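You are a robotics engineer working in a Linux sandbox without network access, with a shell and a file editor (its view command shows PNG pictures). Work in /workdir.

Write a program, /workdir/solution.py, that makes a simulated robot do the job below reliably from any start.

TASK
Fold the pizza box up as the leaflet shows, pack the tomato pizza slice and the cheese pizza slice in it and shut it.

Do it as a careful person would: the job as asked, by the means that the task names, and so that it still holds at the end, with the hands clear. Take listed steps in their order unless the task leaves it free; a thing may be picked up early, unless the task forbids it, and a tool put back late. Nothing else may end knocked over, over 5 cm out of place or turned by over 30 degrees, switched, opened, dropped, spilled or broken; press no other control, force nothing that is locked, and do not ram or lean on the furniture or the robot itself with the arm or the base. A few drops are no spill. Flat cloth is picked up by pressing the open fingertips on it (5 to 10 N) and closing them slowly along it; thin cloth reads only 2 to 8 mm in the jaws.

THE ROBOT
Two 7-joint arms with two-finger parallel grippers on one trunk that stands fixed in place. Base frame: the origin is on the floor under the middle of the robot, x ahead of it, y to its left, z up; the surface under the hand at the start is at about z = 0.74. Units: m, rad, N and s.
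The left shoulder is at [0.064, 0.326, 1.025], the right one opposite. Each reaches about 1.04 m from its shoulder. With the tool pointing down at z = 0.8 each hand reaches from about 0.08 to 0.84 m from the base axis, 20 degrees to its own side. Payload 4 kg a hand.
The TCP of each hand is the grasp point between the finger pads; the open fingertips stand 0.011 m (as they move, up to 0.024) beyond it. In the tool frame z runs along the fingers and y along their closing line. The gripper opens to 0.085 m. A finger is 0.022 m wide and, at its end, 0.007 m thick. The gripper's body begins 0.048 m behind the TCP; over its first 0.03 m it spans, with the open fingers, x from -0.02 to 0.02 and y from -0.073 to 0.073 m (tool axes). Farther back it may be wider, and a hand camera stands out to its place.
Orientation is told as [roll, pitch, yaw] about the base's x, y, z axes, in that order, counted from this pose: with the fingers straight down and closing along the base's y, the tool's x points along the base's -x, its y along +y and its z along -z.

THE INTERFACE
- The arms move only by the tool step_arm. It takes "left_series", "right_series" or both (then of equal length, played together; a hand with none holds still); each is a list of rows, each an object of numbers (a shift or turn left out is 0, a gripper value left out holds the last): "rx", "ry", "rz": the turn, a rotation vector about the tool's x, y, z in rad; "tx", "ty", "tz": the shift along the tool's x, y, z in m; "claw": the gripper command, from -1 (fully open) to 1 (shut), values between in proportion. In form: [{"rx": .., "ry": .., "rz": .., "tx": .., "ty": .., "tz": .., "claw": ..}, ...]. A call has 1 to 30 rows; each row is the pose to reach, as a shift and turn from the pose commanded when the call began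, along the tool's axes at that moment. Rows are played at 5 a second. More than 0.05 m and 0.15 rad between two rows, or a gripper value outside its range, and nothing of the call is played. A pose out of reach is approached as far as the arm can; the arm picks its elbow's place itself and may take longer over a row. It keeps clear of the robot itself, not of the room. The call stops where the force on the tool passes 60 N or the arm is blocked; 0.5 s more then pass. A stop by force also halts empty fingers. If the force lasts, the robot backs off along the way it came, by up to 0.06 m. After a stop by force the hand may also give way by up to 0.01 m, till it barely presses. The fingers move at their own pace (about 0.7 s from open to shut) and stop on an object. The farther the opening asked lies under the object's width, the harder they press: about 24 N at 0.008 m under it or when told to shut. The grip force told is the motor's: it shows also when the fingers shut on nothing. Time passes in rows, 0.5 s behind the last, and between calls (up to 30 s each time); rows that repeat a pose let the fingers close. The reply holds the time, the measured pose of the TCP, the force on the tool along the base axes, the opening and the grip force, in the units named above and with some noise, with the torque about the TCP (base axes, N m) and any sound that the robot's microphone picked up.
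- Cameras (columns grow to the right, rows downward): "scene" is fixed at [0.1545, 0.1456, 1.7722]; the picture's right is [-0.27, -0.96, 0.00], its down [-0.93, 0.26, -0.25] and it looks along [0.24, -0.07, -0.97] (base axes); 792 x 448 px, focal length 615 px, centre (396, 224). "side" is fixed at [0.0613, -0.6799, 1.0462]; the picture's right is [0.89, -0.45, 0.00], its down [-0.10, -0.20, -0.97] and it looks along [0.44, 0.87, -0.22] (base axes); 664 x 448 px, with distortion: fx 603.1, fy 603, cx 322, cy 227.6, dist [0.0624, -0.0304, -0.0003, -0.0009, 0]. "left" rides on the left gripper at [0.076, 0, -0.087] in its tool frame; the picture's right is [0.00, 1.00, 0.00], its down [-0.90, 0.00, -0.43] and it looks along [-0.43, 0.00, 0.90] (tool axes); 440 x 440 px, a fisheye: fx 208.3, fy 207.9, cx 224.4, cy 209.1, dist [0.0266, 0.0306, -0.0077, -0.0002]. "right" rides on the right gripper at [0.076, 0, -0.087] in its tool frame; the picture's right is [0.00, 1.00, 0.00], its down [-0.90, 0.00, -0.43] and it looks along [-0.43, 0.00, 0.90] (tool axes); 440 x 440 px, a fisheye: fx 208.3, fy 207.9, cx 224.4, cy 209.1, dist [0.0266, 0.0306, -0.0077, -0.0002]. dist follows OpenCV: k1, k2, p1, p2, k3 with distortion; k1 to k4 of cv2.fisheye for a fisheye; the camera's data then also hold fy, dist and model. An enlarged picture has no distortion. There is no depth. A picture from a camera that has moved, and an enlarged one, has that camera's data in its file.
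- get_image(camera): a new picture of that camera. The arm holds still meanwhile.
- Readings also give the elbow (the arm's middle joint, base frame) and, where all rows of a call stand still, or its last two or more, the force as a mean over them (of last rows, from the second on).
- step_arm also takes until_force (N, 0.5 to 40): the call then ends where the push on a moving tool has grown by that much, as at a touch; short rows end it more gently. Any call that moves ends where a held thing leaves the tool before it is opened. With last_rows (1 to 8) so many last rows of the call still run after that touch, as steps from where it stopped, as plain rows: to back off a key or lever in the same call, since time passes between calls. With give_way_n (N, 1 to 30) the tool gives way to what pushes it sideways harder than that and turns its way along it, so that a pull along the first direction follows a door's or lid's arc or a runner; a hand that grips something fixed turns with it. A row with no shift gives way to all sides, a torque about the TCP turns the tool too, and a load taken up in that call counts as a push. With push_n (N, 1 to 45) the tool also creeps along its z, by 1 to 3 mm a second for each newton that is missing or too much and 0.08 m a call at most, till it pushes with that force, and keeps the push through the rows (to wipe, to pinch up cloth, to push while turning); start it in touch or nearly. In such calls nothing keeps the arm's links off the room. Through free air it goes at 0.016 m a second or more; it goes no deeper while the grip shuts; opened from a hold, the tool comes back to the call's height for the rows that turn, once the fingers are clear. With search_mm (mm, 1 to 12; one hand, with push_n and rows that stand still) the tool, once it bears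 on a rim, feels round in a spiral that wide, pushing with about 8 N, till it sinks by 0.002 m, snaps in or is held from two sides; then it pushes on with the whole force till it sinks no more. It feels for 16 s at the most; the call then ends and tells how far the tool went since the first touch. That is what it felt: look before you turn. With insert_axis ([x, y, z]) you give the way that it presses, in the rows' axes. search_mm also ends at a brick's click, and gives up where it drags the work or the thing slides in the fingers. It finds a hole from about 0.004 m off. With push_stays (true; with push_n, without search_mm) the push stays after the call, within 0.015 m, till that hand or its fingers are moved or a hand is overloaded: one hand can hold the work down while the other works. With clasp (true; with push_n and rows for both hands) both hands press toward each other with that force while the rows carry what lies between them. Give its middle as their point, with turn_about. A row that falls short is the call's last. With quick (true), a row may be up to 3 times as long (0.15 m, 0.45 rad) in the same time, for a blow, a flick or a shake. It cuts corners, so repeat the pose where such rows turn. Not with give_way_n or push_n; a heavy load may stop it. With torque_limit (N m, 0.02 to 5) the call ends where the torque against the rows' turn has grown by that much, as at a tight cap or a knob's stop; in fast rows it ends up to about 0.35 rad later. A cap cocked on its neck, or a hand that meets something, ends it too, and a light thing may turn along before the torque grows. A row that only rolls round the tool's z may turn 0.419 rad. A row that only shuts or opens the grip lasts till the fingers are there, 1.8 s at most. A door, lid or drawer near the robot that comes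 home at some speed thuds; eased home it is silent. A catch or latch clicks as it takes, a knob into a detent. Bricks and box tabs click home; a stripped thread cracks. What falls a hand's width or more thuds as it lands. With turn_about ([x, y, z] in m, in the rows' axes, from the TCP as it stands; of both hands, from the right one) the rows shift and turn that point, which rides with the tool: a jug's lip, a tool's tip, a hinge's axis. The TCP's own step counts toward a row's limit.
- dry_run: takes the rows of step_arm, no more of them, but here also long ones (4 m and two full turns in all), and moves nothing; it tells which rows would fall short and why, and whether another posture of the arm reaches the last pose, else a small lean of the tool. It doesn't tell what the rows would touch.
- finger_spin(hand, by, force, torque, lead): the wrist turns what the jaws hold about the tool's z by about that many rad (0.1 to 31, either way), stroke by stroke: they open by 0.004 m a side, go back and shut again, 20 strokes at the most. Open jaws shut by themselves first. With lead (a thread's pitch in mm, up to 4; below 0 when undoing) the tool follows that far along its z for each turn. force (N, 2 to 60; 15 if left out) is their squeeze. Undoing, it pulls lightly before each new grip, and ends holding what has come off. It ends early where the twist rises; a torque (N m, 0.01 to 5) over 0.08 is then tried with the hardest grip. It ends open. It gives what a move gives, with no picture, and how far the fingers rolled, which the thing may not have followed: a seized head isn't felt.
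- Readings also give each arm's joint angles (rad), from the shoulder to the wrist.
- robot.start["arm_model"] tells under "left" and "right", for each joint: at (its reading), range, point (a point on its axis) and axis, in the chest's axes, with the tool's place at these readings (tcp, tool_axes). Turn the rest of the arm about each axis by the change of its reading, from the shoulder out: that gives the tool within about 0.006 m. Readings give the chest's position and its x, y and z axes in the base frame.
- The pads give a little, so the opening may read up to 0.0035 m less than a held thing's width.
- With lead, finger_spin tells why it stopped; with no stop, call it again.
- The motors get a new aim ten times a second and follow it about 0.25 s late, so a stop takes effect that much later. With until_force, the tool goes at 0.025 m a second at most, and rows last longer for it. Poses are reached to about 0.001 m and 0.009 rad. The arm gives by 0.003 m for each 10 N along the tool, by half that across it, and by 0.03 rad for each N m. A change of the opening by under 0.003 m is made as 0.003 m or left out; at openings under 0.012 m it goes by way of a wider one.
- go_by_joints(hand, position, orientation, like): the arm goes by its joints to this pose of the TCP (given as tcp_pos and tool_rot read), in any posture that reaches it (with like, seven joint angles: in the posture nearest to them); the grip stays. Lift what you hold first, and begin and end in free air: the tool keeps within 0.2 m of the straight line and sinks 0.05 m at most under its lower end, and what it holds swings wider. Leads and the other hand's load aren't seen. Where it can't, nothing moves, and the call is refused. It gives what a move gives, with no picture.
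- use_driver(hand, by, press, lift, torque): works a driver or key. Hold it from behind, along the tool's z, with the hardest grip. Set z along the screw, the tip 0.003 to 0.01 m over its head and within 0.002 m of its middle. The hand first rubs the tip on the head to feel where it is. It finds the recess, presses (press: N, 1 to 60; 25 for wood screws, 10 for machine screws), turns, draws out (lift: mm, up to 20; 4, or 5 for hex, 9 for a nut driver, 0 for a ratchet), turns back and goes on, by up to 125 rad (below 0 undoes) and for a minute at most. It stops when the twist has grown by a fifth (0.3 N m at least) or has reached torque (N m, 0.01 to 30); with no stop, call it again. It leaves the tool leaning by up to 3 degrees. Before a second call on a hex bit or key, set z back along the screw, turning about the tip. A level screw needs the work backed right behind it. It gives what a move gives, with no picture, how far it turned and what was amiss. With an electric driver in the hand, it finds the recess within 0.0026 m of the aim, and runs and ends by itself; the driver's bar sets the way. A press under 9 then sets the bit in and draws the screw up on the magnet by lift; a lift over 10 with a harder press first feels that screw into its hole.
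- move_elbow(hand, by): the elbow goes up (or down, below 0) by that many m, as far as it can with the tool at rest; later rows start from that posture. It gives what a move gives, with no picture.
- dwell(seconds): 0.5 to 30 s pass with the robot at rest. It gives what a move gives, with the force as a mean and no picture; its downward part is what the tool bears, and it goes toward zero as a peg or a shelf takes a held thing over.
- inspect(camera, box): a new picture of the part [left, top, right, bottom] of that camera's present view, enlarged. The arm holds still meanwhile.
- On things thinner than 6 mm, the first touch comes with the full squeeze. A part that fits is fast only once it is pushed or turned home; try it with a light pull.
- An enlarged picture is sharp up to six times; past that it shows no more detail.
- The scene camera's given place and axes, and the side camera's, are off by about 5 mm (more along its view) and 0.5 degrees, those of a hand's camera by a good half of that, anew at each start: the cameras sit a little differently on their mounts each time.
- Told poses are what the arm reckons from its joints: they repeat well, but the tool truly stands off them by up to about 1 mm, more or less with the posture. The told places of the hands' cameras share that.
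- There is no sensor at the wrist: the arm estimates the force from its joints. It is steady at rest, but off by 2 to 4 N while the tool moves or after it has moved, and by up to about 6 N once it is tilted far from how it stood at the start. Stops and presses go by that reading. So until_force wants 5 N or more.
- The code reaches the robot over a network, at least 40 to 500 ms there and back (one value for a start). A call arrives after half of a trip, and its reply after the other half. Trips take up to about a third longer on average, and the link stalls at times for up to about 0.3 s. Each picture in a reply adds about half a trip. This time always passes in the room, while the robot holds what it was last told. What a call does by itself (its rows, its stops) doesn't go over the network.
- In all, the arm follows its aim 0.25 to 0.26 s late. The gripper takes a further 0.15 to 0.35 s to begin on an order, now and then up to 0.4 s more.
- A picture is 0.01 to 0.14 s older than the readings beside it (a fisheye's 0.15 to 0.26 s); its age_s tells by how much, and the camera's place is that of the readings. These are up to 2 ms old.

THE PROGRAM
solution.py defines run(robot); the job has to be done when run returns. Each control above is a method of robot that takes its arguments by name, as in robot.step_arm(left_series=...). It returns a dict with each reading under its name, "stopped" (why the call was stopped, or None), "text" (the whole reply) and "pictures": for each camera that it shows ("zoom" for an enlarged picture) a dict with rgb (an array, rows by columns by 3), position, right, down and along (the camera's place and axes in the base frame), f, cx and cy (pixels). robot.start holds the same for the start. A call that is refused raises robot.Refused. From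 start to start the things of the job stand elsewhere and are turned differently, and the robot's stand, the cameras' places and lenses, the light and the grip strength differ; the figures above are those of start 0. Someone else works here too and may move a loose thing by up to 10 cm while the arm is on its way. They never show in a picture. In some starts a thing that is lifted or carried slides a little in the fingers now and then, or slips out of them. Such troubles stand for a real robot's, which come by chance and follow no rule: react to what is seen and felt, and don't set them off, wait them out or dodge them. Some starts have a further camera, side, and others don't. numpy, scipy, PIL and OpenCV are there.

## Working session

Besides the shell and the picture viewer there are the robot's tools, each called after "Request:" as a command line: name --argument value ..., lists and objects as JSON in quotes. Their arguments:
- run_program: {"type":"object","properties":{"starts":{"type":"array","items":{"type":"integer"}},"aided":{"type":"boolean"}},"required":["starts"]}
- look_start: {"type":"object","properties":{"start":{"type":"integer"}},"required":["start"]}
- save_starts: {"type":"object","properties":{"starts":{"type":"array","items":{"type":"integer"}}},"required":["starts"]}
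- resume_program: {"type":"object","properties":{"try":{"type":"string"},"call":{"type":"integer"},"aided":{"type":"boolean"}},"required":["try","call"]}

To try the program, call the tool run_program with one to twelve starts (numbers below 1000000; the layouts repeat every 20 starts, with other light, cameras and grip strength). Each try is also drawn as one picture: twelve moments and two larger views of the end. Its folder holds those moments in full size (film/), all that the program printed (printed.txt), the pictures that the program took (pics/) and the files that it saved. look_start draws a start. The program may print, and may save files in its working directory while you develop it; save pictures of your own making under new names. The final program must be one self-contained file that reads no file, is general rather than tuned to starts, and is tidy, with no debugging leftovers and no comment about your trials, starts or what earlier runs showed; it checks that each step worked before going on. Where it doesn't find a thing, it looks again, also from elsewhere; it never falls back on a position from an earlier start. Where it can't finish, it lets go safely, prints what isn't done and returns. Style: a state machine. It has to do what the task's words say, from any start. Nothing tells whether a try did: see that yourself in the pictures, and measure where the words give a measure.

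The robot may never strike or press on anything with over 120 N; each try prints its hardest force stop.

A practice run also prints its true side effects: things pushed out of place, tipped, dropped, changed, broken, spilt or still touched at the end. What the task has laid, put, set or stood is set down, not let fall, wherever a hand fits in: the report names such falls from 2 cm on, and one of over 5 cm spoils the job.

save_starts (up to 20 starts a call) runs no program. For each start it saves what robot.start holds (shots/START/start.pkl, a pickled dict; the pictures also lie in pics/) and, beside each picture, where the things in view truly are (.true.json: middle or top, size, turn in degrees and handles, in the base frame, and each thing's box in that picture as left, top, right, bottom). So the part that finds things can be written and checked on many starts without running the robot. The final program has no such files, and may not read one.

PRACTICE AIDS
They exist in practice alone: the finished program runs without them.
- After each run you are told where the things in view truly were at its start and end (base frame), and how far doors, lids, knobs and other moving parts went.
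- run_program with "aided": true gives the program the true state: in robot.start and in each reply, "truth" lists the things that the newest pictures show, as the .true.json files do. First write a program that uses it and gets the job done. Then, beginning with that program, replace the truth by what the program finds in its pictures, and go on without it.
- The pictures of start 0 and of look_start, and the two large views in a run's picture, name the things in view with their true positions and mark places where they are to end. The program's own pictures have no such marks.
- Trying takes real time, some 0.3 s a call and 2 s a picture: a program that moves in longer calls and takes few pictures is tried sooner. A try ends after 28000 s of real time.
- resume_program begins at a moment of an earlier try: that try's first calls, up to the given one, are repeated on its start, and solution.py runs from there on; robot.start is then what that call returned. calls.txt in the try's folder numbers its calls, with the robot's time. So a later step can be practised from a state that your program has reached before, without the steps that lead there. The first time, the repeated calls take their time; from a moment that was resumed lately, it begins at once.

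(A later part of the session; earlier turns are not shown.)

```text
[796s] SHUT 0.98 at [412.9 111.8  -0.2] err [-1.1 -0.2 -0.2] | true fw=89 top=92 in=87 bw=88 lid=94 flap=86 fS=93 fFE=90 fBE=89 fW=97 nS=93 nFE=90 nBE=89 nW=101 | off lid=-5 flap=4 fW=-7 nW=-11 clicks 2
The box is folded, packed and shut.

start 26: the program ran to its end; ended at 940 s after 408 calls; force stops 0; side effects: none; picture: runs/045_start26/film.png
truly, at the start (base frame, m): pizza box middle [0.33, 0.156, 0.741], turned -1.0 degrees; tomato pizza slice middle [0.49, -0.117, 0.757], turned -2.0 degrees; pizza box inside top [0.33, 0.158, 0.743], turned -1.0 degrees; cheese pizza slice middle [0.578, -0.12, 0.757], turned -2.0 degrees; pizza board middle [0.534, -0.119, 0.744], turned -92.0 degrees; clear pane middle [0.423, -0.3, 0.794], turned 0.0 degrees; leaflet middle [0.742, 0.22, 0.873], turned -96.0 degrees; pizza box right back ear middle [0.438, 0.265, 0.741], turned to 0.0 degrees (shut 90.0, open 0.0); pizza box right lid wing middle [0.43, 0.374, 0.741], turned to 0.0 degrees (shut 90.0, open 0.0); pane holder middle [0.423, -0.33, 0.752], turned 0.0 degrees; pizza box right side middle [0.436, 0.154, 0.741], turned to 0.0 degrees (shut 90.0, open 0.0); pizza box right front ear middle [0.434, 0.042, 0.741], turned to -0.0 degrees (shut 90.0, open 0.0); yellow sign middle [0.423, -0.36, 0.765], turned 0.0 degrees; pizza box lid middle [0.334, 0.373, 0.741], turned to -0.0 degrees (shut 90.0, open 0.0); pizza box back wall middle [0.332, 0.267, 0.741], turned to -0.0 degrees (shut 90.0, open 0.0); pizza box inner wall middle [0.327, -0.009, 0.741], turned to 0.0 degrees (shut 90.0, open 0.0)
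truly, at the end (base frame, m): pizza box middle [0.404, 0.113, 0.741], turned 0.0 degrees; tomato pizza slice middle [0.438, 0.115, 0.752], turned 0.0 degrees; pizza box inside top [0.404, 0.115, 0.743], turned 0.0 degrees; cheese pizza slice middle [0.369, 0.117, 0.752], turned 1.0 degrees; clear pane middle [0.423, -0.3, 0.794], turned 0.0 degrees; yellow sign middle [0.423, -0.36, 0.765], turned 0.0 degrees; chopstick case middle [0.333, 0.625, 0.749], turned -90.0 degrees; pane holder middle [0.423, -0.33, 0.752], turned 0.0 degrees; post cap middle [0.293, -0.445, 0.748], turned -90.0 degrees; guard base middle [0.438, -0.545, 0.756], turned -90.0 degrees; post cap middle [0.293, -0.52, 0.748], turned -90.0 degrees; lunch box lid middle [0.473, 0.652, 0.757], turned -90.0 degrees; grooved post middle [0.398, -0.75, 0.834], turned -90.0 degrees; grooved post middle [0.488, -0.75, 0.834], turned -90.0 degrees
truly, parts that move: pizza box right back ear turns from 90 (shut) to 0 (open) degrees: 0 at the start, -35.5 to 146.4 on the way, 89.8 at the end; pizza box right lid wing turns from 90 (shut) to 0 (open) degrees: 0 at the start, 0 to 164.1 on the way, 98.1 at the end; pizza box right side turns from 90 (shut) to 0 (open) degrees: 0 at the start, 0 to 148.5 on the way, 89.1 at the end; pizza box right front ear turns from 90 (shut) to 0 (open) degrees: -0 at the start, -35.5 to 147.7 on the way, 89.6 at the end; pizza box lid turns from 90 (shut) to 0 (open) degrees: -0 at the start, -1.6 to 89.9 on the way, 89.9 at the end; pizza box back wall turns from 90 (shut) to 0 (open) degrees: -0 at the start, -1.7 to 90.5 on the way, 90.3 at the end; pizza box inner wall turns from 90 (shut) to 0 (open) degrees: 0 at the start, 0 to 127.6 on the way, 93.4 at the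 end; pizza box lid flap turns from 90 (shut) to 0 (open) degrees: 0 at the start, 0 to 112.9 on the way, 90.3 at the end
0.4 7.5 3.2] F[-1. 13.  9.] box [ 0.5 13.5] top=86 in=93 flap=21
[768s] FLAP 0.74 at [402.8 116.6   0.1] err [-0.2 -0.4  0.1] | true fw=89 top=86 in=93 bw=29 lid=-1 flap=64 fS=90 fFE=90 fBE=85 fW=98 nS=90 nFE=90 nBE=88 nW=99 | off top=4 in=-3 flap=46 clicks 2
   loose [(array([ 489.5, -118.5]), -2, 0.91), (array([ 576.5, -121.5]), -2, 0.86)] [('t', [0.49, -0.117, 0.757], -2.0, 0), ('c', [0.578, -0.12, 0.757], -2.0, 0)]
   loose [(array([ 490., -118.]), -2, 0.95), (array([ 577., -121.]), -2, 0.89)] [('t', [0.49, -0.117, 0.757], -2.0, 0), ('c', [0.578, -0.12, 0.757], -2.0, 0)]
   loose [(array([ 490.5, -117.5]), -2, 0.94), (array([ 577.5, -120.5]), -2, 0.73)] [('t', [0.49, -0.117, 0.757], -2.0, 0), ('c', [0.578, -0.12, 0.757], -2.0, 0)]
   grasp 44.4 3.6
   glance 0.64 [-0.6  3.6 -0.2] true-est [ 0.2  0.4 -0.1]
[815s] PACK 0.73 at [402.8 118.8   0.1] err [-0.2  1.8  0.1] | true fw=89 top=86 in=93 bw=29 lid=-1 flap=64 fS=89 fFE=90 fBE=85 fW=98 nS=90 nFE=90 nBE=88 nW=99 | off fw=-4 top=4 in=-3 bw=-4 flap=45 fW=-4 nW=-5 clicks 2
   packed [(array([33. ,  2.9]), 1, 0.46)] [('t', array([35.2,  0.2, 12. ]), 0.0, 0), ('c', array([ 174.7, -239.2,   17. ]), -2.0, 0)]
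   loose [(array([ 576.5, -121.5]), -2, 0.85)] [('t', [0.438, 0.119, 0.752], 0.0, 0), ('c', [0.578, -0.12, 0.757], -2.0, 0)]
   loose [(array([ 578.5, -121. ]), -2, 0.94)] [('t', [0.438, 0.119, 0.752], 0.0, 0), ('c', [0.578, -0.12, 0.757], -2.0, 0)]
   loose [(array([ 577.5, -119. ]), -2, 0.93)] [('t', [0.438, 0.119, 0.752], 0.0, 0), ('c', [0.578, -0.12, 0.757], -2.0, 0)]
   grasp 46.800000000000004 2.5
   glance 0.68 [-0.3 -0.2  0.1] true-est [ 0.2 -1.8 -0.1]
[858s] PACK 0.76 at [402.8 118.    0.1] err [-0.2  1.   0.1] | true fw=89 top=86 in=93 bw=29 lid=-1 flap=64 fS=89 fFE=90 fBE=85 fW=98 nS=90 nFE=90 nBE=88 nW=99 | off top=4 in=-3 bw=-5 flap=44 fW=-5 nW=-7 clicks 2
   packed [(array([-36. ,   3.1]), 1, 0.8), (array([33. ,  4.4]), 1, 0.53)] [('t', array([35.2,  1. , 12. ]), 0.0, 0), ('c', array([-34.8,   2.1,  12. ]), 0.0, 0)]
   glance 0.61 [ 0.6  0.4 -0.2] true-est [ 0.2 -1.  -0.1]
   press right depth 5.0 F [-0.5 -1.1 18.1] give [-0.   1.8  8.6]
   STOP SHUT stopped in row 3 (right hand): the held thing left the tool; the commanded pose is now the measured one
[921s] SHUT 0.96 at [404.1 112.6   0.4] err [ 0.1 -0.4  0.4] | true fw=89 top=86 in=93 bw=90 lid=90 flap=90 fS=91 fFE=90 fBE=90 fW=98 nS=92 nFE=90 nBE=90 nW=99 | off top=5 in=-3 lid=-3 fW=-8 nW=-9 clicks 2
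The box is folded, packed and shut.

start 27: the program ran to its end; ended at 643 s after 283 calls; force stops 0; side effects: none; picture: runs/045_start27/film.png
truly, at the start (base frame, m): pizza box middle [0.386, 0.113, 0.741], turned 19.0 degrees; tomato pizza slice middle [0.545, -0.185, 0.757], turned -156.0 degrees; pizza box inside top [0.385, 0.115, 0.743], turned 19.0 degrees; cheese pizza slice middle [0.465, -0.221, 0.757], turned -156.0 degrees; leaflet middle [0.718, 0.197, 0.873], turned -76.0 degrees; clear pane middle [0.423, -0.35, 0.794], turned 0.0 degrees; pizza box right side middle [0.485, 0.148, 0.741], turned to 0.0 degrees (shut 90.0, open 0.0); pizza box right back ear middle [0.449, 0.252, 0.741], turned to 0.0 degrees (shut 90.0, open 0.0); pizza box right front ear middle [0.522, 0.041, 0.741], turned to -0.0 degrees (shut 90.0, open 0.0); pizza box back wall middle [0.349, 0.218, 0.741], turned to -0.0 degrees (shut 90.0, open 0.0); pizza board middle [0.505, -0.203, 0.744], turned 114.0 degrees; yellow sign middle [0.423, -0.41, 0.765], turned 0.0 degrees; pane holder middle [0.423, -0.38, 0.752], turned 0.0 degrees; pizza box front wall middle [0.422, 0.008, 0.741], turned to -0.0 degrees (shut 90.0, open 0.0); pizza box right lid wing middle [0.404, 0.352, 0.741], turned to 0.0 degrees (shut 90.0, open 0.0); pizza box wall top middle [0.431, -0.018, 0.741], turned to 0.0 degrees (shut 90.0, open 0.0)
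truly, at the end (base frame, m): pizza box middle [0.394, 0.119, 0.786], turned 0.0 degrees; tomato pizza slice middle [0.545, -0.185, 0.757], turned -156.0 degrees; pizza box inside top [0.394, 0.122, 0.787], turned 0.0 degrees; cheese pizza slice middle [0.465, -0.221, 0.757], turned -156.0 degrees; clear pane middle [0.423, -0.35, 0.794], turned 0.0 degrees; yellow sign middle [0.423, -0.41, 0.765], turned 0.0 degrees; chopstick case middle [0.333, 0.575, 0.749], turned -90.0 degrees; pane holder middle [0.423, -0.38, 0.752], turned 0.0 degrees; lunch box lid middle [0.473, 0.602, 0.757], turned -90.0 degrees; post cap middle [0.293, -0.495, 0.748], turned -90.0 degrees; pizza box lid flap middle [0.395, 0.424, 0.742], turned to 0.3 degrees (shut 90.0, open 0.0); post cap middle [0.293, -0.57, 0.748], turned -90.0 degrees; guard base middle [0.438, -0.595, 0.756], turned -90.0 degrees; pizza box left lid wing middle [0.299, 0.326, 0.742], turned to 0.4 degrees (shut 90.0, open 0.0); pizza board middle [0.505, -0.203, 0.744], turned 114.0 degrees; pizza box lid middle [0.394, 0.323, 0.742], turned to -0.5 degrees (shut 90.0, open 0.0)
truly, parts that move: pizza box right side turns from 90 (shut) to 0 (open) degrees: 0 at the start, 0 to 152.5 on the way, 90.4 at the end; pizza box right back ear turns from 90 (shut) to 0 (open) degrees: 0 at the start, -50.9 to 148.5 on the way, 87.5 at the end; pizza box right front ear turns from 90 (shut) to 0 (open) degrees: -0 at the start, -50.9 to 147.1 on the way, 89.6 at the end; pizza box back wall turns from 90 (shut) to 0 (open) degrees: -0 at the start, -1.6 to 83.8 on the way, 31.7 at the end; pizza box front wall turns from 90 (shut) to 0 (open) degrees: -0 at the start, -0.1 to 90.6 on the way, 89.4 at the end; pizza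 box right lid wing turns from 90 (shut) to 0 (open) degrees: 0 at the start, 0 to 169 on the way, 101.5 at the end; pizza box wall top turns from 90 (shut) to 0 (open) degrees: 0 at the start, 0 to 95 on the way, 90.7 at the end; pizza box lid flap turns from 90 (shut) to 0 (open) degrees: 0 at the start, 0 to 0.3 on the way, 0.3 at the end
4 -0.2] | true fS=90 fFE=88 fBE=-25 nS=90 nFE=87 nBE=-24 | off  clicks 0
   ears [np.int64(88), np.int64(-26), np.int64(86), np.int64(-24)]
   glance 0.45 [-0.2  0.5 -0.1] true-est [-0.2  0.4  0.2]
   press right depth 14.7 F [-3.8 -6.  22.6] give [ 0.5  0.  12.6]
   STOP BACK_EARS stopped in row 3 (right hand): the held thing left the tool; the commanded pose is now the measured one
[397s] BACK_EARS 0.91 at [418.2 127.5   5.6] err [ 0.2 -0.5 -0.4] | true fS=90 fFE=87 fBE=88 nS=89 nFE=87 nBE=87 | off  clicks 0
   ears [np.int64(86), np.int64(86), np.int64(86), np.int64(88)]
   glance 0.80 [ 1.5 -1.   0.2] true-est [-0.2  0.5  0.4]
   press left depth 13.9 F [-4.8  4.5 32.6] give [ 0.  -0.3 13.5]
   lift right [ 0.1  0.1 -0.1] F[-1.  2. -0.] wedge [  0.7 -11.8   0. ] F[ -2. -15.   3.] 36: [ 0.6 -7.6  3.4] F[ -3. -15.   9.] box [0.9 0.4] in=13
   STOP FRONT stopped in row 10 (right hand): the held thing left the tool; the commanded pose is now the measured one
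   heard FRONT click, click
   STOP FRONT stopped in row 9 (right hand): the held thing left the tool; the commanded pose is now the measured one
[496s] FRONT 0.90 at [420.6 128.5   5.1] err [-0.4  0.5  0.1] | true fw=89 top=93 in=86 fS=90 fFE=90 fBE=88 nS=90 nFE=90 nBE=87 | off top=-30 in=-31 clicks 2
   glance 0.86 [-0.   0.2  0.1] true-est [ 0.4 -0.5 -0.1]
[548s] BACK 0.80 at [395.3 104.4  -0.2] err [ 0.3 -0.6 -0.2] | true fw=89 top=91 in=88 bw=34 lid=-1 fS=91 fFE=90 fBE=88 nS=91 nFE=90 nBE=86 | off  clicks 2
   glance 0.63 [-0.4 -0.7  0. ] true-est [-0.3  0.6  0.2]
   press right depth 19.4 F [ -2.7 -10.1  27.3] give [-0.8  0.6 20.1]
   lift left [-0.  -0.4 -2.1] F[ 0. -0. -0.] wedge [9.9 0.7 1.4] F[16.  1. -0.] 36: [8.  0.9 0.8] F[12.  0. -1.] 48: [7.  0.8 1.3] F[11. -1.  1.] box [-1.4 15.6] fW=16
[613s] FAR_WING 0.50 at [394.2 106.3  -0. ] err [  0.2 -12.7  -0. ] | true fw=89 top=91 in=88 bw=32 fS=90 fFE=90 fBE=88 fW=102 nS=90 nFE=90 nBE=86 | off bw=-31 fS=-15 nS=-10 clicks 2
[624s] FAR_WING 0.21 at [414.1  99.8  12.3] err [ 20.1 -19.2  12.3] | true fw=89 top=91 in=88 bw=32 fS=90 fFE=90 fBE=88 fW=102 nS=90 nFE=90 nBE=86 | off fW=-161 nS=-12 clicks 2
[634s] FAR_WING 0.49 at [393.5 106.1  -0.2] err [ -0.5 -12.9  -0.2] | true fw=89 top=91 in=88 bw=32 fS=90 fFE=90 fBE=88 fW=102 nS=90 nFE=90 nBE=86 | off bw=-31 fS=-9 nS=-6 clicks 2
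Giving up: the box cannot be made out. Not done: folding the lid's far wing; folding the lid's near wing; folding the lid's flap; packing the two slices; shutting the lid.

start 28: the program ran to its end; ended at 951 s after 482 calls; force stops 0; side effects: pz cheese broken; picture: runs/045_start28/film.png
truly, at the start (base frame, m): pizza box middle [0.469, 0.232, 0.741], turned 5.0 degrees; tomato pizza slice middle [0.363, -0.082, 0.757], turned -21.0 degrees; pizza box inside top [0.468, 0.233, 0.743], turned 5.0 degrees; cheese pizza slice middle [0.445, -0.113, 0.757], turned -21.0 degrees; clear pane middle [0.473, -0.25, 0.794], turned 0.0 degrees; pizza box back wall middle [0.459, 0.342, 0.741], turned to -0.0 degrees (shut 90.0, open 0.0); pizza box lid middle [0.449, 0.447, 0.741], turned to -0.0 degrees (shut 90.0, open 0.0); pizza box right back ear middle [0.564, 0.351, 0.741], turned to 0.0 degrees (shut 90.0, open 0.0); pizza box right lid wing middle [0.544, 0.459, 0.741], turned to 0.0 degrees (shut 90.0, open 0.0); pizza box left lid wing middle [0.354, 0.442, 0.741], turned to 0.0 degrees (shut 90.0, open 0.0); pizza box left back ear middle [0.354, 0.332, 0.741], turned to 0.0 degrees (shut 90.0, open 0.0); pizza board middle [0.404, -0.098, 0.744], turned -111.0 degrees; pane holder middle [0.473, -0.28, 0.752], turned 0.0 degrees; pizza box lid flap middle [0.44, 0.548, 0.741], turned to 0.0 degrees (shut 90.0, open 0.0); yellow sign middle [0.473, -0.31, 0.765], turned 0.0 degrees; pizza box right side middle [0.574, 0.241, 0.741], turned to 0.0 degrees (shut 90.0, open 0.0)
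truly, at the end (base frame, m): pizza box middle [0.417, 0.128, 0.741], turned 2.0 degrees; tomato pizza slice middle [0.451, 0.129, 0.752], turned 2.0 degrees; pizza box inside top [0.416, 0.13, 0.743], turned 2.0 degrees; cheese pizza slice middle [0.381, 0.13, 0.752], turned 2.0 degrees; post cap middle [0.343, -0.395, 0.748], turned -90.0 degrees; clear pane middle [0.473, -0.25, 0.794], turned 0.0 degrees; post cap middle [0.343, -0.47, 0.748], turned -90.0 degrees; yellow sign middle [0.473, -0.31, 0.765], turned 0.0 degrees; chopstick case middle [0.383, 0.675, 0.749], turned -90.0 degrees; guard base middle [0.488, -0.495, 0.756], turned -90.0 degrees; pane holder middle [0.473, -0.28, 0.752], turned 0.0 degrees; grooved post middle [0.448, -0.7, 0.834], turned -90.0 degrees; lunch box lid middle [0.523, 0.702, 0.757], turned -90.0 degrees; grooved post middle [0.538, -0.7, 0.834], turned -90.0 degrees; tasting dish middle [0.338, -0.665, 0.753], turned -90.0 degrees; pizza board middle [0.404, -0.098, 0.744], turned -111.0 degrees
truly, parts that move: pizza box back wall turns from 90 (shut) to 0 (open) degrees: -0 at the start, -1.5 to 90.5 on the way, 90.3 at the end; pizza box lid turns from 90 (shut) to 0 (open) degrees: -0 at the start, -1.4 to 89.6 on the way, 89.6 at the end; pizza box right back ear turns from 90 (shut) to 0 (open) degrees: 0 at the start, -32.9 to 147.3 on the way, 89.8 at the end; pizza box right lid wing turns from 90 (shut) to 0 (open) degrees: 0 at the start, 0 to 163.8 on the way, 98 at the end; pizza box left lid wing turns from 90 (shut) to 0 (open) degrees: 0 at the start, 0 to 162.4 on the way, 97.2 at the end; pizza box left back ear turns from 90 (shut) to 0 (open) degrees: 0 at the start, -28.3 to 148.4 on the way, 89.8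 at the end; pizza box lid flap turns from 90 (shut) to 0 (open) degrees: 0 at the start, 0 to 111.8 on the way, 90.6 at the end; pizza box right side turns from 90 (shut) to 0 (open) degrees: 0 at the start, 0 to 147.9 on the way, 89.1 at the end
1.0, 0), ('c', [0.445, -0.113, 0.757], -21.0, 0)]
   loose [(array([363., -80.]), -20, 0.93), (array([ 445.5, -113. ]), -20, 0.73)] [('t', [0.363, -0.082, 0.757], -21.0, 0), ('c', [0.445, -0.113, 0.757], -21.0, 0)]
   STOP PACK stopped in row 5 (right hand): the held thing left the tool; the commanded pose is now the measured one
   grasp 43.5 3.7
   glance 0.82 [-0.1 -0.6 -0. ] true-est [-0.  -0.   0.1]
[834s] PACK 0.74 at [414.8 132.7   2. ] err [-0.2  0.7 -0. ] | true fw=89 top=84 in=95 bw=30 lid=-1 flap=64 fS=89 fFE=90 fBE=84 fW=98 nS=90 nFE=90 nBE=87 nW=97 | off top=6 in=-5 clicks 2
   packed [(array([33.1,  3.4]), 1, 0.43)] [('t', array([35.2, -1.9, 12. ]), 2.0, 0), ('c', array([  21.8, -246.6,   17. ]), -21.0, 0)]
   loose [(array([ 444.5, -112.5]), -20, 0.93)] [('t', [0.45, 0.132, 0.752], 2.0, 0), ('c', [0.445, -0.113, 0.757], -21.0, 0)]
   loose [(array([ 445., -112.]), -20, 0.94)] [('t', [0.45, 0.132, 0.752], 2.0, 0), ('c', [0.445, -0.113, 0.757], -21.0, 0)]
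   loose [(array([ 445.5, -111.5]), -20, 0.93)] [('t', [0.45, 0.132, 0.752], 2.0, 0), ('c', [0.445, -0.113, 0.757], -21.0, 0)]
   STOP PACK stopped in row 5 (right hand): the held thing left the tool; the commanded pose is now the measured one
   STOP PACK stopped in row 1 (right hand): the held thing left the tool; the commanded pose is now the measured one
   STOP PACK stopped in row 1 (right hand): the held thing left the tool; the commanded pose is now the measured one
   STOP PACK stopped in row 5 (right hand): the held thing left the tool; the commanded pose is now the measured one
   grasp 41.099999999999994 2.5
   glance 0.83 [ 0.4 -1.5  0.1] true-est [ 0.2 -0.7  0. ]
[879s] PACK 0.74 at [415.1 132.2   2. ] err [0.1 0.2 0. ] | true fw=89 top=84 in=95 bw=30 lid=-1 flap=64 fS=89 fFE=90 fBE=84 fW=98 nS=90 nFE=90 nBE=87 nW=97 | off top=6 in=-5 clicks 2
   packed [(array([-34.3,   5.7]), 1, 0.65), (array([33.1,  3.3]), 1, 0.47)] [('t', array([34.8, -1.4, 12. ]), 2.0, 0), ('c', array([-35.1,   2.1,  12. ]), 2.0, 0)]
   glance 0.50 [-0.9  1.1  0.1] true-est [-0.1 -0.2 -0. ]
   press right depth 5.0 F [-0.7 -0.3 18.4] give [-0.2  2.4  8.8]
   STOP SHUT stopped in row 3 (right hand): the held thing left the tool; the commanded pose is now the measured one
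[936s] SHUT 1.00 at [416.3 128.1   2.1] err [-0.7  0.1  0.1] | true fw=89 top=84 in=95 bw=90 lid=90 flap=91 fS=90 fFE=90 fBE=90 fW=98 nS=91 nFE=90 nBE=90 nW=97 | off top=6 in=-5 lid=-3 fW=-8 nW=-7 clicks 2
The box is folded, packed and shut.

start 29: the program ran to its end; ended at 301 s after 193 calls; force stops 0; side effects: none; picture: runs/045_start29/film.png
truly, at the start (base frame, m): pizza box middle [0.411, 0.184, 0.741], turned -1.0 degrees; tomato pizza slice middle [0.434, -0.14, 0.757], turned -23.0 degrees; pizza box inside top [0.411, 0.185, 0.743], turned -1.0 degrees; cheese pizza slice middle [0.515, -0.174, 0.757], turned -23.0 degrees; clear pane middle [0.423, -0.3, 0.794], turned 0.0 degrees; pizza box right back ear middle [0.519, 0.291, 0.741], turned to 0.0 degrees (shut 90.0, open 0.0); pizza box back wall middle [0.414, 0.294, 0.741], turned to -0.0 degrees (shut 90.0, open 0.0); pizza box right side middle [0.517, 0.181, 0.741], turned to 0.0 degrees (shut 90.0, open 0.0); pizza board middle [0.475, -0.157, 0.744], turned -113.0 degrees; pizza box right lid wing middle [0.512, 0.401, 0.741], turned to 0.0 degrees (shut 90.0, open 0.0); pizza box lid middle [0.416, 0.4, 0.741], turned to -0.0 degrees (shut 90.0, open 0.0); pizza box left back ear middle [0.308, 0.297, 0.741], turned to 0.0 degrees (shut 90.0, open 0.0); pizza box right front ear middle [0.513, 0.069, 0.741], turned to -0.0 degrees (shut 90.0, open 0.0); pizza box left side middle [0.305, 0.186, 0.741], turned to 0.0 degrees (shut 90.0, open 0.0); pizza box front wall middle [0.408, 0.073, 0.741], turned to -0.0 degrees (shut 90.0, open 0.0); pizza box inner wall middle [0.407, 0.019, 0.741], turned to 0.0 degrees (shut 90.0, open 0.0)
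truly, at the end (base frame, m): pizza box middle [0.423, 0.163, 0.741], turned -1.0 degrees; tomato pizza slice middle [0.434, -0.14, 0.757], turned -23.0 degrees; pizza box inside top [0.423, 0.165, 0.743], turned -1.0 degrees; cheese pizza slice middle [0.515, -0.174, 0.757], turned -23.0 degrees; pizza box right back ear middle [0.513, 0.272, 0.765], turned to -13.4 degrees (shut 90.0, open 0.0); pizza box right front ear middle [0.511, 0.05, 0.765], turned to -13.5 degrees (shut 90.0, open 0.0); pizza box front wall middle [0.422, 0.052, 0.742], turned to 0.1 degrees (shut 90.0, open 0.0); pizza box back wall middle [0.424, 0.274, 0.742], turned to 0.3 degrees (shut 90.0, open 0.0); pizza box wall top middle [0.422, 0.025, 0.742], turned to -0.0 degrees (shut 90.0, open 0.0); pizza box inner wall middle [0.421, -0.002, 0.742], turned to -0.0 degrees (shut 90.0, open 0.0); pizza box right side middle [0.506, 0.162, 0.766], turned to 87.3 degrees (shut 90.0, open 0.0); pizza box left front ear middle [0.316, 0.051, 0.742], turned to 0.2 degrees (shut 90.0, open 0.0); pizza box left back ear middle [0.318, 0.274, 0.742], turned to 0.4 degrees (shut 90.0, open 0.0); pizza box lid middle [0.425, 0.379, 0.742], turned to -0.3 degrees (shut 90.0, open 0.0); pizza box left side middle [0.317, 0.164, 0.742], turned to 0.0 degrees (shut 90.0, open 0.0); pizza box left lid wing middle [0.329, 0.383, 0.742], turned to 0.3 degrees (shut 90.0, open 0.0)
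truly, parts that move: pizza box right back ear turns from 90 (shut) to 0 (open) degrees: 0 at the start, -29.3 to 0 on the way, -13.4 at the end; pizza box back wall turns from 90 (shut) to 0 (open) degrees: -0 at the start, -0.1 to 0.4 on the way, 0.3 at the end; pizza box right side turns from 90 (shut) to 0 (open) degrees: 0 at the start, 0 to 147.1 on the way, 87.3 at the end; pizza box right lid wing turns from 90 (shut) to 0 (open) degrees: 0 at the start, 0 to 0.6 on the way, 0.5 at the end; pizza box lid turns from 90 (shut) to 0 (open) degrees: -0 at the start, -0.5 to 0.1 on the way, -0.3 at the end; pizza box left back ear turns from 90 (shut) to 0 (open) degrees: 0 at the start, 0 to 0.4 on the way, 0.4 at the end; pizza box right front ear turns from 90 (shut) to 0 (open) degrees: -0 at the start, -29.4 to -0 on the way, -13.5 at the end; pizza box left side turns from 90 (shut) to 0 (open) degrees: 0 at the start, 0 to 0.1 on the way, 0 at the end
-0.  -0.8] F[-1.  0.  0.] 48: [-0.5 -0.2 -0.5] F[ 1. -1. -0.] box [ 4.8 -0.9] 
   lift right [-0.7  0.1  0. ] F[ 1. -0. -0.] wedge [-7.6  1.3  1.6] F[-8. -1.  5.] 36: [ 0.1 -0.3 -0.1] F[-1. -0. -1.] 48: [-0.3  0.3 -0.3] F[ 0.  0. -0.] box [ 4.8 -0.9] 
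Trouble while folding up the near side wall: the edge of a panel did not come off the table
[214s] NEAR_SIDE 0.98 at [416.8 165.7  -0.7] err [-1.2 -0.3  0.3] | true fS=87 fFE=-14 fBE=-14 | off  clicks 0
   glance 0.63 [1.6 0.4 0. ] true-est [ 1.2  0.3 -0.3]
   press left depth 12.4 F [-3.9  4.1 28.9] give [ 1.2  0.  12.9]
   lift right [-0.9  0.  -0.6] F[-1.  1.  0.] wedge [-9.7  1.6  1.5] F[-10.  -2.   5.] 36: [-0.1  0.3 -0.2] F[-0.  1. -1.] 48: [-0.3 -0.1 -0.3] F[ 0. -1. -1.] box [ 4.2 -0.6] 
   lift right [-0.9  0.1 -0.1] F[ 0.  0. -1.] wedge [-7.7  1.5  1.8] F[-8. -2.  5.] 36: [-0.1  0.2 -0.2] F[ 1. -2. -1.] 48: [ 0.1  0.5 -0.8] F[ 1.  1. -2.] box [ 4.2 -1.6] 
   lift right [-0.6  0.2 -0.9] F[ 1. -1.  0.] wedge [-7.6  1.8  1.8] F[-9. -1.  5.] 36: [-0.5  0.4 -0.5] F[ 0. -1. -2.] 48: [-0.1  0.2 -0.7] F[-0. -1. -0.] box [ 4.2 -1.6] 
Trouble while folding up the near side wall: the edge of a panel did not come off the table
[256s] NEAR_SIDE 0.98 at [418.5 164.5  -0.4] err [-1.5  0.5  0.6] | true fS=87 fFE=-14 fBE=-13 | off  clicks 0
   glance 0.62 [ 0.8  0.5 -0.1] true-est [ 1.5 -0.5 -0.6]
   press left depth 11.6 F [-5.2  2.  28.1] give [ 0.7 -0.2 12.1]
   lift right [-0.3  0.3 -0.9] F[0. 1. 1.] wedge [-8.9  1.6  1.5] F[-11.  -1.   6.] 36: [-0.7 -0.1 -0.5] F[ 1.  0. -2.] 48: [-0.1 -0.2 -0.8] F[-0. -1. -0.] box [ 4.5 -1.4] 
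   lift right [-0.2 -0.3 -0.1] F[ 1.  1. -1.] wedge [-7.2  1.4  1.7] F[-9. -1.  6.] 36: [-0.1  0.3 -0.9] F[ 2. -1. -1.] 48: [-0.3 -0.  -0.3] F[ 1. -0. -1.] box [ 4.5 -1.4] 
   lift right [-0.4  0.3 -1. ] F[ 1. -1.  0.] wedge [-7.   1.5  1.7] F[-8. -1.  6.] 36: [-0.4  0.2 -0.8] F[ 1.  2. -1.] 48: [-0.5  0.1 -1.5] F[ 0. -1. -2.] box [ 5.5 -1.4] 
Trouble while folding up the near side wall: the edge of a panel did not come off the table
[298s] NEAR_SIDE 0.97 at [422.  163.4  -0.1] err [-1.   0.4  0.9] | true fS=87 fFE=-14 fBE=-13 | off  clicks 0
Giving up: folding up the near side wall did not work in 4 tries. Not done: folding up the near side wall; folding in the front ears; folding in the back ears; rolling the front wall over and locking it; folding up the back wall; folding the lid's far wing; folding the lid's near wing; folding the lid's flap; packing the two slices; shutting the lid.

start 30: the program ran to its end; ended at 918 s after 375 calls; force stops 0; side effects: none; picture: runs/045_start30/film.png
truly, at the start (base frame, m): pizza box middle [0.438, 0.165, 0.741], turned -4.0 degrees; tomato pizza slice middle [0.369, -0.157, 0.757], turned -1.0 degrees; pizza box inside top [0.438, 0.167, 0.743], turned -4.0 degrees; cheese pizza slice middle [0.457, -0.159, 0.757], turned -1.0 degrees; clear pane middle [0.473, -0.3, 0.794], turned 0.0 degrees; pizza board middle [0.413, -0.158, 0.744], turned -91.0 degrees; pane holder middle [0.473, -0.33, 0.752], turned 0.0 degrees; yellow sign middle [0.473, -0.36, 0.765], turned 0.0 degrees; pizza box back wall middle [0.445, 0.276, 0.741], turned to -0.0 degrees (shut 90.0, open 0.0); pizza box right back ear middle [0.551, 0.268, 0.741], turned to 0.0 degrees (shut 90.0, open 0.0); pizza box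 lid middle [0.453, 0.381, 0.741], turned to -0.0 degrees (shut 90.0, open 0.0); pizza box right side middle [0.543, 0.158, 0.741], turned to 0.0 degrees (shut 90.0, open 0.0); pizza box right lid wing middle [0.548, 0.377, 0.741], turned to 0.0 degrees (shut 90.0, open 0.0); pizza box left back ear middle [0.34, 0.283, 0.741], turned to 0.0 degrees (shut 90.0, open 0.0); pizza box inner wall middle [0.426, 0.001, 0.741], turned to 0.0 degrees (shut 90.0, open 0.0); pizza box left side middle [0.332, 0.173, 0.741], turned to 0.0 degrees (shut 90.0, open 0.0)
truly, at the end (base frame, m): pizza box middle [0.395, 0.113, 0.741], turned -4.0 degrees; tomato pizza slice middle [0.43, 0.113, 0.752], turned -4.0 degrees; pizza box inside top [0.395, 0.115, 0.743], turned -4.0 degrees; cheese pizza slice middle [0.36, 0.118, 0.752], turned -4.0 degrees; clear pane middle [0.473, -0.3, 0.794], turned 0.0 degrees; yellow sign middle [0.473, -0.36, 0.765], turned 0.0 degrees; post cap middle [0.343, -0.445, 0.748], turned -90.0 degrees; chopstick case middle [0.383, 0.625, 0.749], turned -90.0 degrees; pane holder middle [0.473, -0.33, 0.752], turned 0.0 degrees; post cap middle [0.343, -0.52, 0.748], turned -90.0 degrees; guard base middle [0.488, -0.545, 0.756], turned -90.0 degrees; lunch box lid middle [0.523, 0.652, 0.757], turned -90.0 degrees; pizza board middle [0.413, -0.158, 0.744], turned -91.0 degrees; grooved post middle [0.448, -0.75, 0.834], turned -90.0 degrees
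truly, parts that move: pizza box back wall turns from 90 (shut) to 0 (open) degrees: -0 at the start, -1.7 to 90.5 on the way, 90.3 at the end; pizza box right back ear turns from 90 (shut) to 0 (open) degrees: 0 at the start, -32.4 to 147 on the way, 89.8 at the end; pizza box lid turns from 90 (shut) to 0 (open) degrees: -0 at the start, -1.4 to 89.9 on the way, 89.9 at the end; pizza box right side turns from 90 (shut) to 0 (open) degrees: 0 at the start, 0 to 147.7 on the way, 89.1 at the end; pizza box right lid wing turns from 90 (shut) to 0 (open) degrees: 0 at the start, 0 to 161.5 on the way, 96.6 at the end; pizza box left back ear turns from 90 (shut) to 0 (open) degrees: 0 at the start, -29.5 to 149.2 on the way, 89.8 at the end; pizza box inner wall turns from 90 (shut) to 0 (open) degrees: 0 at the start, 0 to 134.7 on the way, 95.1 at the end; pizza box left side turns from 90 (shut) to 0 (open) degrees: 0 at the start, 0 to 147.1 on the way, 89.1 at the end
  0.8] F[ 3. 20. -0.] 36: [0.5 8.  3. ] F[ 0. 15.  3.] 48: [0.3 6.5 3.3] F[-2. 12.  5.] box [ 0.1 12.6] top=84 in=95 flap=21
[734s] FLAP 0.77 at [395.6 118.2  -4.3] err [ 0.6  1.2 -0.3] | true fw=89 top=84 in=95 bw=30 lid=-1 flap=64 fS=90 fFE=90 fBE=86 fW=97 nS=89 nFE=90 nBE=88 nW=100 | off top=6 in=-5 flap=3 clicks 2
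   loose [(array([ 456.5, -157.5]), -2, 0.9), (array([ 369.5, -157.5]), -2, 0.89)] [('t', [0.369, -0.157, 0.757], -1.0, 0), ('c', [0.457, -0.159, 0.757], -1.0, 0)]
   loose [(array([ 368.5, -155.5]), -2, 0.94), (array([ 455.5, -157. ]), -2, 0.85)] [('t', [0.369, -0.157, 0.757], -1.0, 0), ('c', [0.457, -0.159, 0.757], -1.0, 0)]
   loose [(array([ 369., -155.]), -2, 0.93), (array([ 456., -158.]), -2, 0.71)] [('t', [0.369, -0.157, 0.757], -1.0, 0), ('c', [0.457, -0.159, 0.757], -1.0, 0)]
   grasp 46.800000000000004 2.7
   glance 0.79 [-0.6 -2.1 -0.1] true-est [-0.6 -1.2  0.3]
[781s] PACK 0.74 at [395.  117.2  -4.3] err [ 0.   0.2 -0.3] | true fw=89 top=84 in=95 bw=30 lid=-1 flap=64 fS=89 fFE=90 fBE=86 fW=97 nS=90 nFE=90 nBE=88 nW=100 | off top=6 in=-5 clicks 2
   packed [(array([34.3,  4.1]), -5, 0.44)] [('t', array([35. ,  1.4, 12. ]), -4.0, 0), ('c', array([  82.7, -270.8,   17. ]), -1.0, 0)]
   loose [(array([ 456.5, -157.5]), -2, 0.9)] [('t', [0.43, 0.116, 0.752], -4.0, 0), ('c', [0.457, -0.159, 0.757], -1.0, 0)]
   loose [(array([ 457. , -158.5]), -2, 0.94)] [('t', [0.43, 0.116, 0.752], -4.0, 0), ('c', [0.457, -0.159, 0.757], -1.0, 0)]
   loose [(array([ 456., -158.]), -2, 0.93)] [('t', [0.43, 0.116, 0.752], -4.0, 0), ('c', [0.457, -0.159, 0.757], -1.0, 0)]
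   grasp 44.3 4.1
   glance 0.77 [ 0.6 -1.5  0.2] true-est [-0.  -0.2  0.3]
[832s] PACK 0.71 at [395.2 117.5  -4.3] err [ 0.2  0.5 -0.3] | true fw=89 top=84 in=95 bw=30 lid=-1 flap=64 fS=89 fFE=90 fBE=86 fW=97 nS=90 nFE=90 nBE=88 nW=100 | off top=6 in=-5 clicks 2
   packed [(array([-36.5,   4.8]), -5, 0.71), (array([34.3,  4.1]), -5, 0.51)] [('t', array([34.8,  1.1, 12. ]), -4.0, 0), ('c', array([-35.4,   0.8,  12. ]), -4.0, 0)]
   glance 0.48 [-0.3  1.9 -0. ] true-est [-0.2 -0.5  0.3]
   press right depth 5.0 F [-1.9 -4.  22.6] give [ 0.5 -0.1  8.9]
   STOP SHUT stopped in row 3 (right hand): the held thing left the tool; the commanded pose is now the measured one
[899s] SHUT 0.93 at [395.1 113.1  -4. ] err [0.1 0.1 0. ] | true fw=89 top=84 in=95 bw=90 lid=90 flap=90 fS=89 fFE=90 fBE=90 fW=97 nS=92 nFE=90 nBE=90 nW=90 | off top=6 in=-5 fW=-7 clicks 2
The box is folded, packed and shut.

start 31: the program ran to its end; ended at 855 s after 423 calls; force stops 0; side effects: none; picture: runs/045_start31/film.png
truly, at the start (base frame, m): pizza box middle [0.353, 0.119, 0.741], turned 11.0 degrees; tomato pizza slice middle [0.536, -0.178, 0.757], turned 108.0 degrees; pizza box inside top [0.352, 0.121, 0.743], turned 11.0 degrees; cheese pizza slice middle [0.509, -0.094, 0.757], turned 108.0 degrees; clear pane middle [0.423, -0.3, 0.794], turned 0.0 degrees; pizza box right back ear middle [0.435, 0.248, 0.741], turned to 0.0 degrees (shut 90.0, open 0.0); leaflet middle [0.713, 0.268, 0.873], turned -71.0 degrees; pizza box right side middle [0.456, 0.14, 0.741], turned to 0.0 degrees (shut 90.0, open 0.0); pizza board middle [0.522, -0.136, 0.744], turned 18.0 degrees; pizza box right lid wing middle [0.404, 0.353, 0.741], turned to 0.0 degrees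 (shut 90.0, open 0.0); pizza box back wall middle [0.331, 0.228, 0.741], turned to -0.0 degrees (shut 90.0, open 0.0); pane holder middle [0.423, -0.33, 0.752], turned 0.0 degrees; yellow sign middle [0.423, -0.36, 0.765], turned 0.0 degrees; pizza box right front ear middle [0.478, 0.03, 0.741], turned to -0.0 degrees (shut 90.0, open 0.0); pizza box lid middle [0.31, 0.331, 0.741], turned to -0.0 degrees (shut 90.0, open 0.0); pizza box front wall middle [0.375, 0.011, 0.741], turned to -0.0 degrees (shut 90.0, open 0.0)
truly, at the end (base frame, m): pizza box middle [0.401, 0.103, 0.741], turned 4.0 degrees; tomato pizza slice middle [0.437, 0.106, 0.752], turned -177.0 degrees; pizza box inside top [0.401, 0.105, 0.743], turned 4.0 degrees; cheese pizza slice middle [0.367, 0.103, 0.752], turned -177.0 degrees; clear pane middle [0.423, -0.3, 0.794], turned 0.0 degrees; yellow sign middle [0.423, -0.36, 0.765], turned 0.0 degrees; chopstick case middle [0.333, 0.625, 0.749], turned -90.0 degrees; pane holder middle [0.423, -0.33, 0.752], turned 0.0 degrees; post cap middle [0.293, -0.445, 0.748], turned -90.0 degrees; guard base middle [0.438, -0.545, 0.756], turned -90.0 degrees; post cap middle [0.293, -0.52, 0.748], turned -90.0 degrees; lunch box lid middle [0.473, 0.652, 0.757], turned -90.0 degrees; grooved post middle [0.398, -0.75, 0.834], turned -90.0 degrees; grooved post middle [0.488, -0.75, 0.834], turned -90.0 degrees; pizza board middle [0.522, -0.136, 0.744], turned 18.0 degrees
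truly, parts that move: pizza box right back ear turns from 90 (shut) to 0 (open) degrees: 0 at the start, -27.9 to 147.5 on the way, 89.8 at the end; pizza box right side turns from 90 (shut) to 0 (open) degrees: 0 at the start, 0 to 146.7 on the way, 89.2 at the end; pizza box right lid wing turns from 90 (shut) to 0 (open) degrees: 0 at the start, 0 to 165.1 on the way, 98.8 at the end; pizza box back wall turns from 90 (shut) to 0 (open) degrees: -0 at the start, -1.6 to 90.5 on the way, 90.3 at the end; pizza box right front ear turns from 90 (shut) to 0 (open) degrees: -0 at the start, -27.9 to 147 on the way, 89.6 at the end; pizza box lid turns from 90 (shut) to 0 (open) degrees: -0 at the start, -1.4 to 90.1 on the way, 90.1 at the end; pizza box front wall turns from 90 (shut) to 0 (open) degrees: -0 at the start, -0.1 to 90.6 on the way, 89.4 at the end; pizza box inner wall turns from 90 (shut) to 0 (open) degrees: 0 at the start, 0 to 132.4 on the way, 92.9 at the end
 off top=4 clicks 2
   packed [(array([34.8,  3.8]), 4, 0.44)] [('t', array([35. , -0.9, 12. ]), -177.0, 0), ('c', array([  94.8, -208.1,   17. ]), 108.0, 0)]
   loose [(array([507.5, -94.5]), -71, 0.87)] [('t', [0.436, 0.109, 0.752], -177.0, 0), ('c', [0.509, -0.094, 0.757], 108.0, 0)]
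   loose [(array([509.5, -92.5]), -71, 0.88)] [('t', [0.436, 0.109, 0.752], -177.0, 0), ('c', [0.509, -0.094, 0.757], 108.0, 0)]
   loose [(array([510. , -93.5]), -71, 0.88)] [('t', [0.436, 0.109, 0.752], -177.0, 0), ('c', [0.509, -0.094, 0.757], 108.0, 0)]
   STOP PACK stopped in row 5 (right hand): the held thing left the tool; the commanded pose is now the measured one
   grasp 47.6 2.4
Trouble while packing the two slices: the load has slipped out of the fingers
[745s] PACK 0.80 at [401.1 107.9   3.7] err [ 0.1  0.9 -0.3] | true fw=89 top=86 in=93 bw=30 lid=-1 flap=65 fS=89 fFE=90 fBE=87 fW=99 nS=90 nFE=90 nBE=86 nW=101 | off top=4 clicks 2
   packed [(array([34.8,  3.8]), 4, 0.45)] [('t', array([34.9, -1.2, 12. ]), -177.0, 0), ('c', array([  94.6, -208.5,   17. ]), 108.0, 0)]
   loose [(array([507.5, -94.5]), -71, 0.88)] [('t', [0.436, 0.109, 0.752], -177.0, 0), ('c', [0.509, -0.094, 0.757], 108.0, 0)]
   loose [(array([509.5, -94. ]), -71, 0.9)] [('t', [0.436, 0.109, 0.752], -177.0, 0), ('c', [0.509, -0.094, 0.757], 108.0, 0)]
   loose [(array([ 522., -128.]), -71, 0.86)] [('t', [0.436, 0.109, 0.752], -177.0, 0), ('c', [0.521, -0.128, 0.757], 108.0, 0)]
   loose [(array([ 522.5, -127.5]), -71, 0.9)] [('t', [0.436, 0.109, 0.752], -177.0, 0), ('c', [0.521, -0.128, 0.757], 108.0, 0)]
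   grasp 45.199999999999996 3.4
   glance 0.86 [ 0.3 -2.1  0. ] true-est [-0.1 -0.9  0.3]
[786s] PACK 0.81 at [400.9 107.7   3.7] err [-0.1  0.7 -0.3] | true fw=89 top=86 in=93 bw=30 lid=-1 flap=65 fS=89 fFE=90 fBE=87 fW=99 nS=90 nFE=90 nBE=86 nW=101 | off top=4 clicks 2
   packed [(array([-35.8,   3.8]), 4, 0.76), (array([34.9,  5.3]), 1, 0.51)] [('t', array([35.1, -1. , 12. ]), -177.0, 0), ('c', array([-34. ,   0.5,  12. ]), -176.0, 0)]
   glance 0.66 [-0.7  2.2  0.2] true-est [ 0.1 -0.7  0.3]
   press right depth 5.0 F [-0.6 -4.7 20.3] give [0.  0.6 9.5]
   STOP SHUT stopped in row 3 (right hand): the held thing left the tool; the commanded pose is now the measured one
[841s] SHUT 1.00 at [401.9 103.4   3.3] err [ 0.9  0.4 -0.7] | true fw=89 top=86 in=93 bw=90 lid=90 flap=90 fS=89 fFE=90 fBE=90 fW=99 nS=92 nFE=90 nBE=90 nW=90 | off top=4 fW=-9 clicks 2
The box is folded, packed and shut.
```

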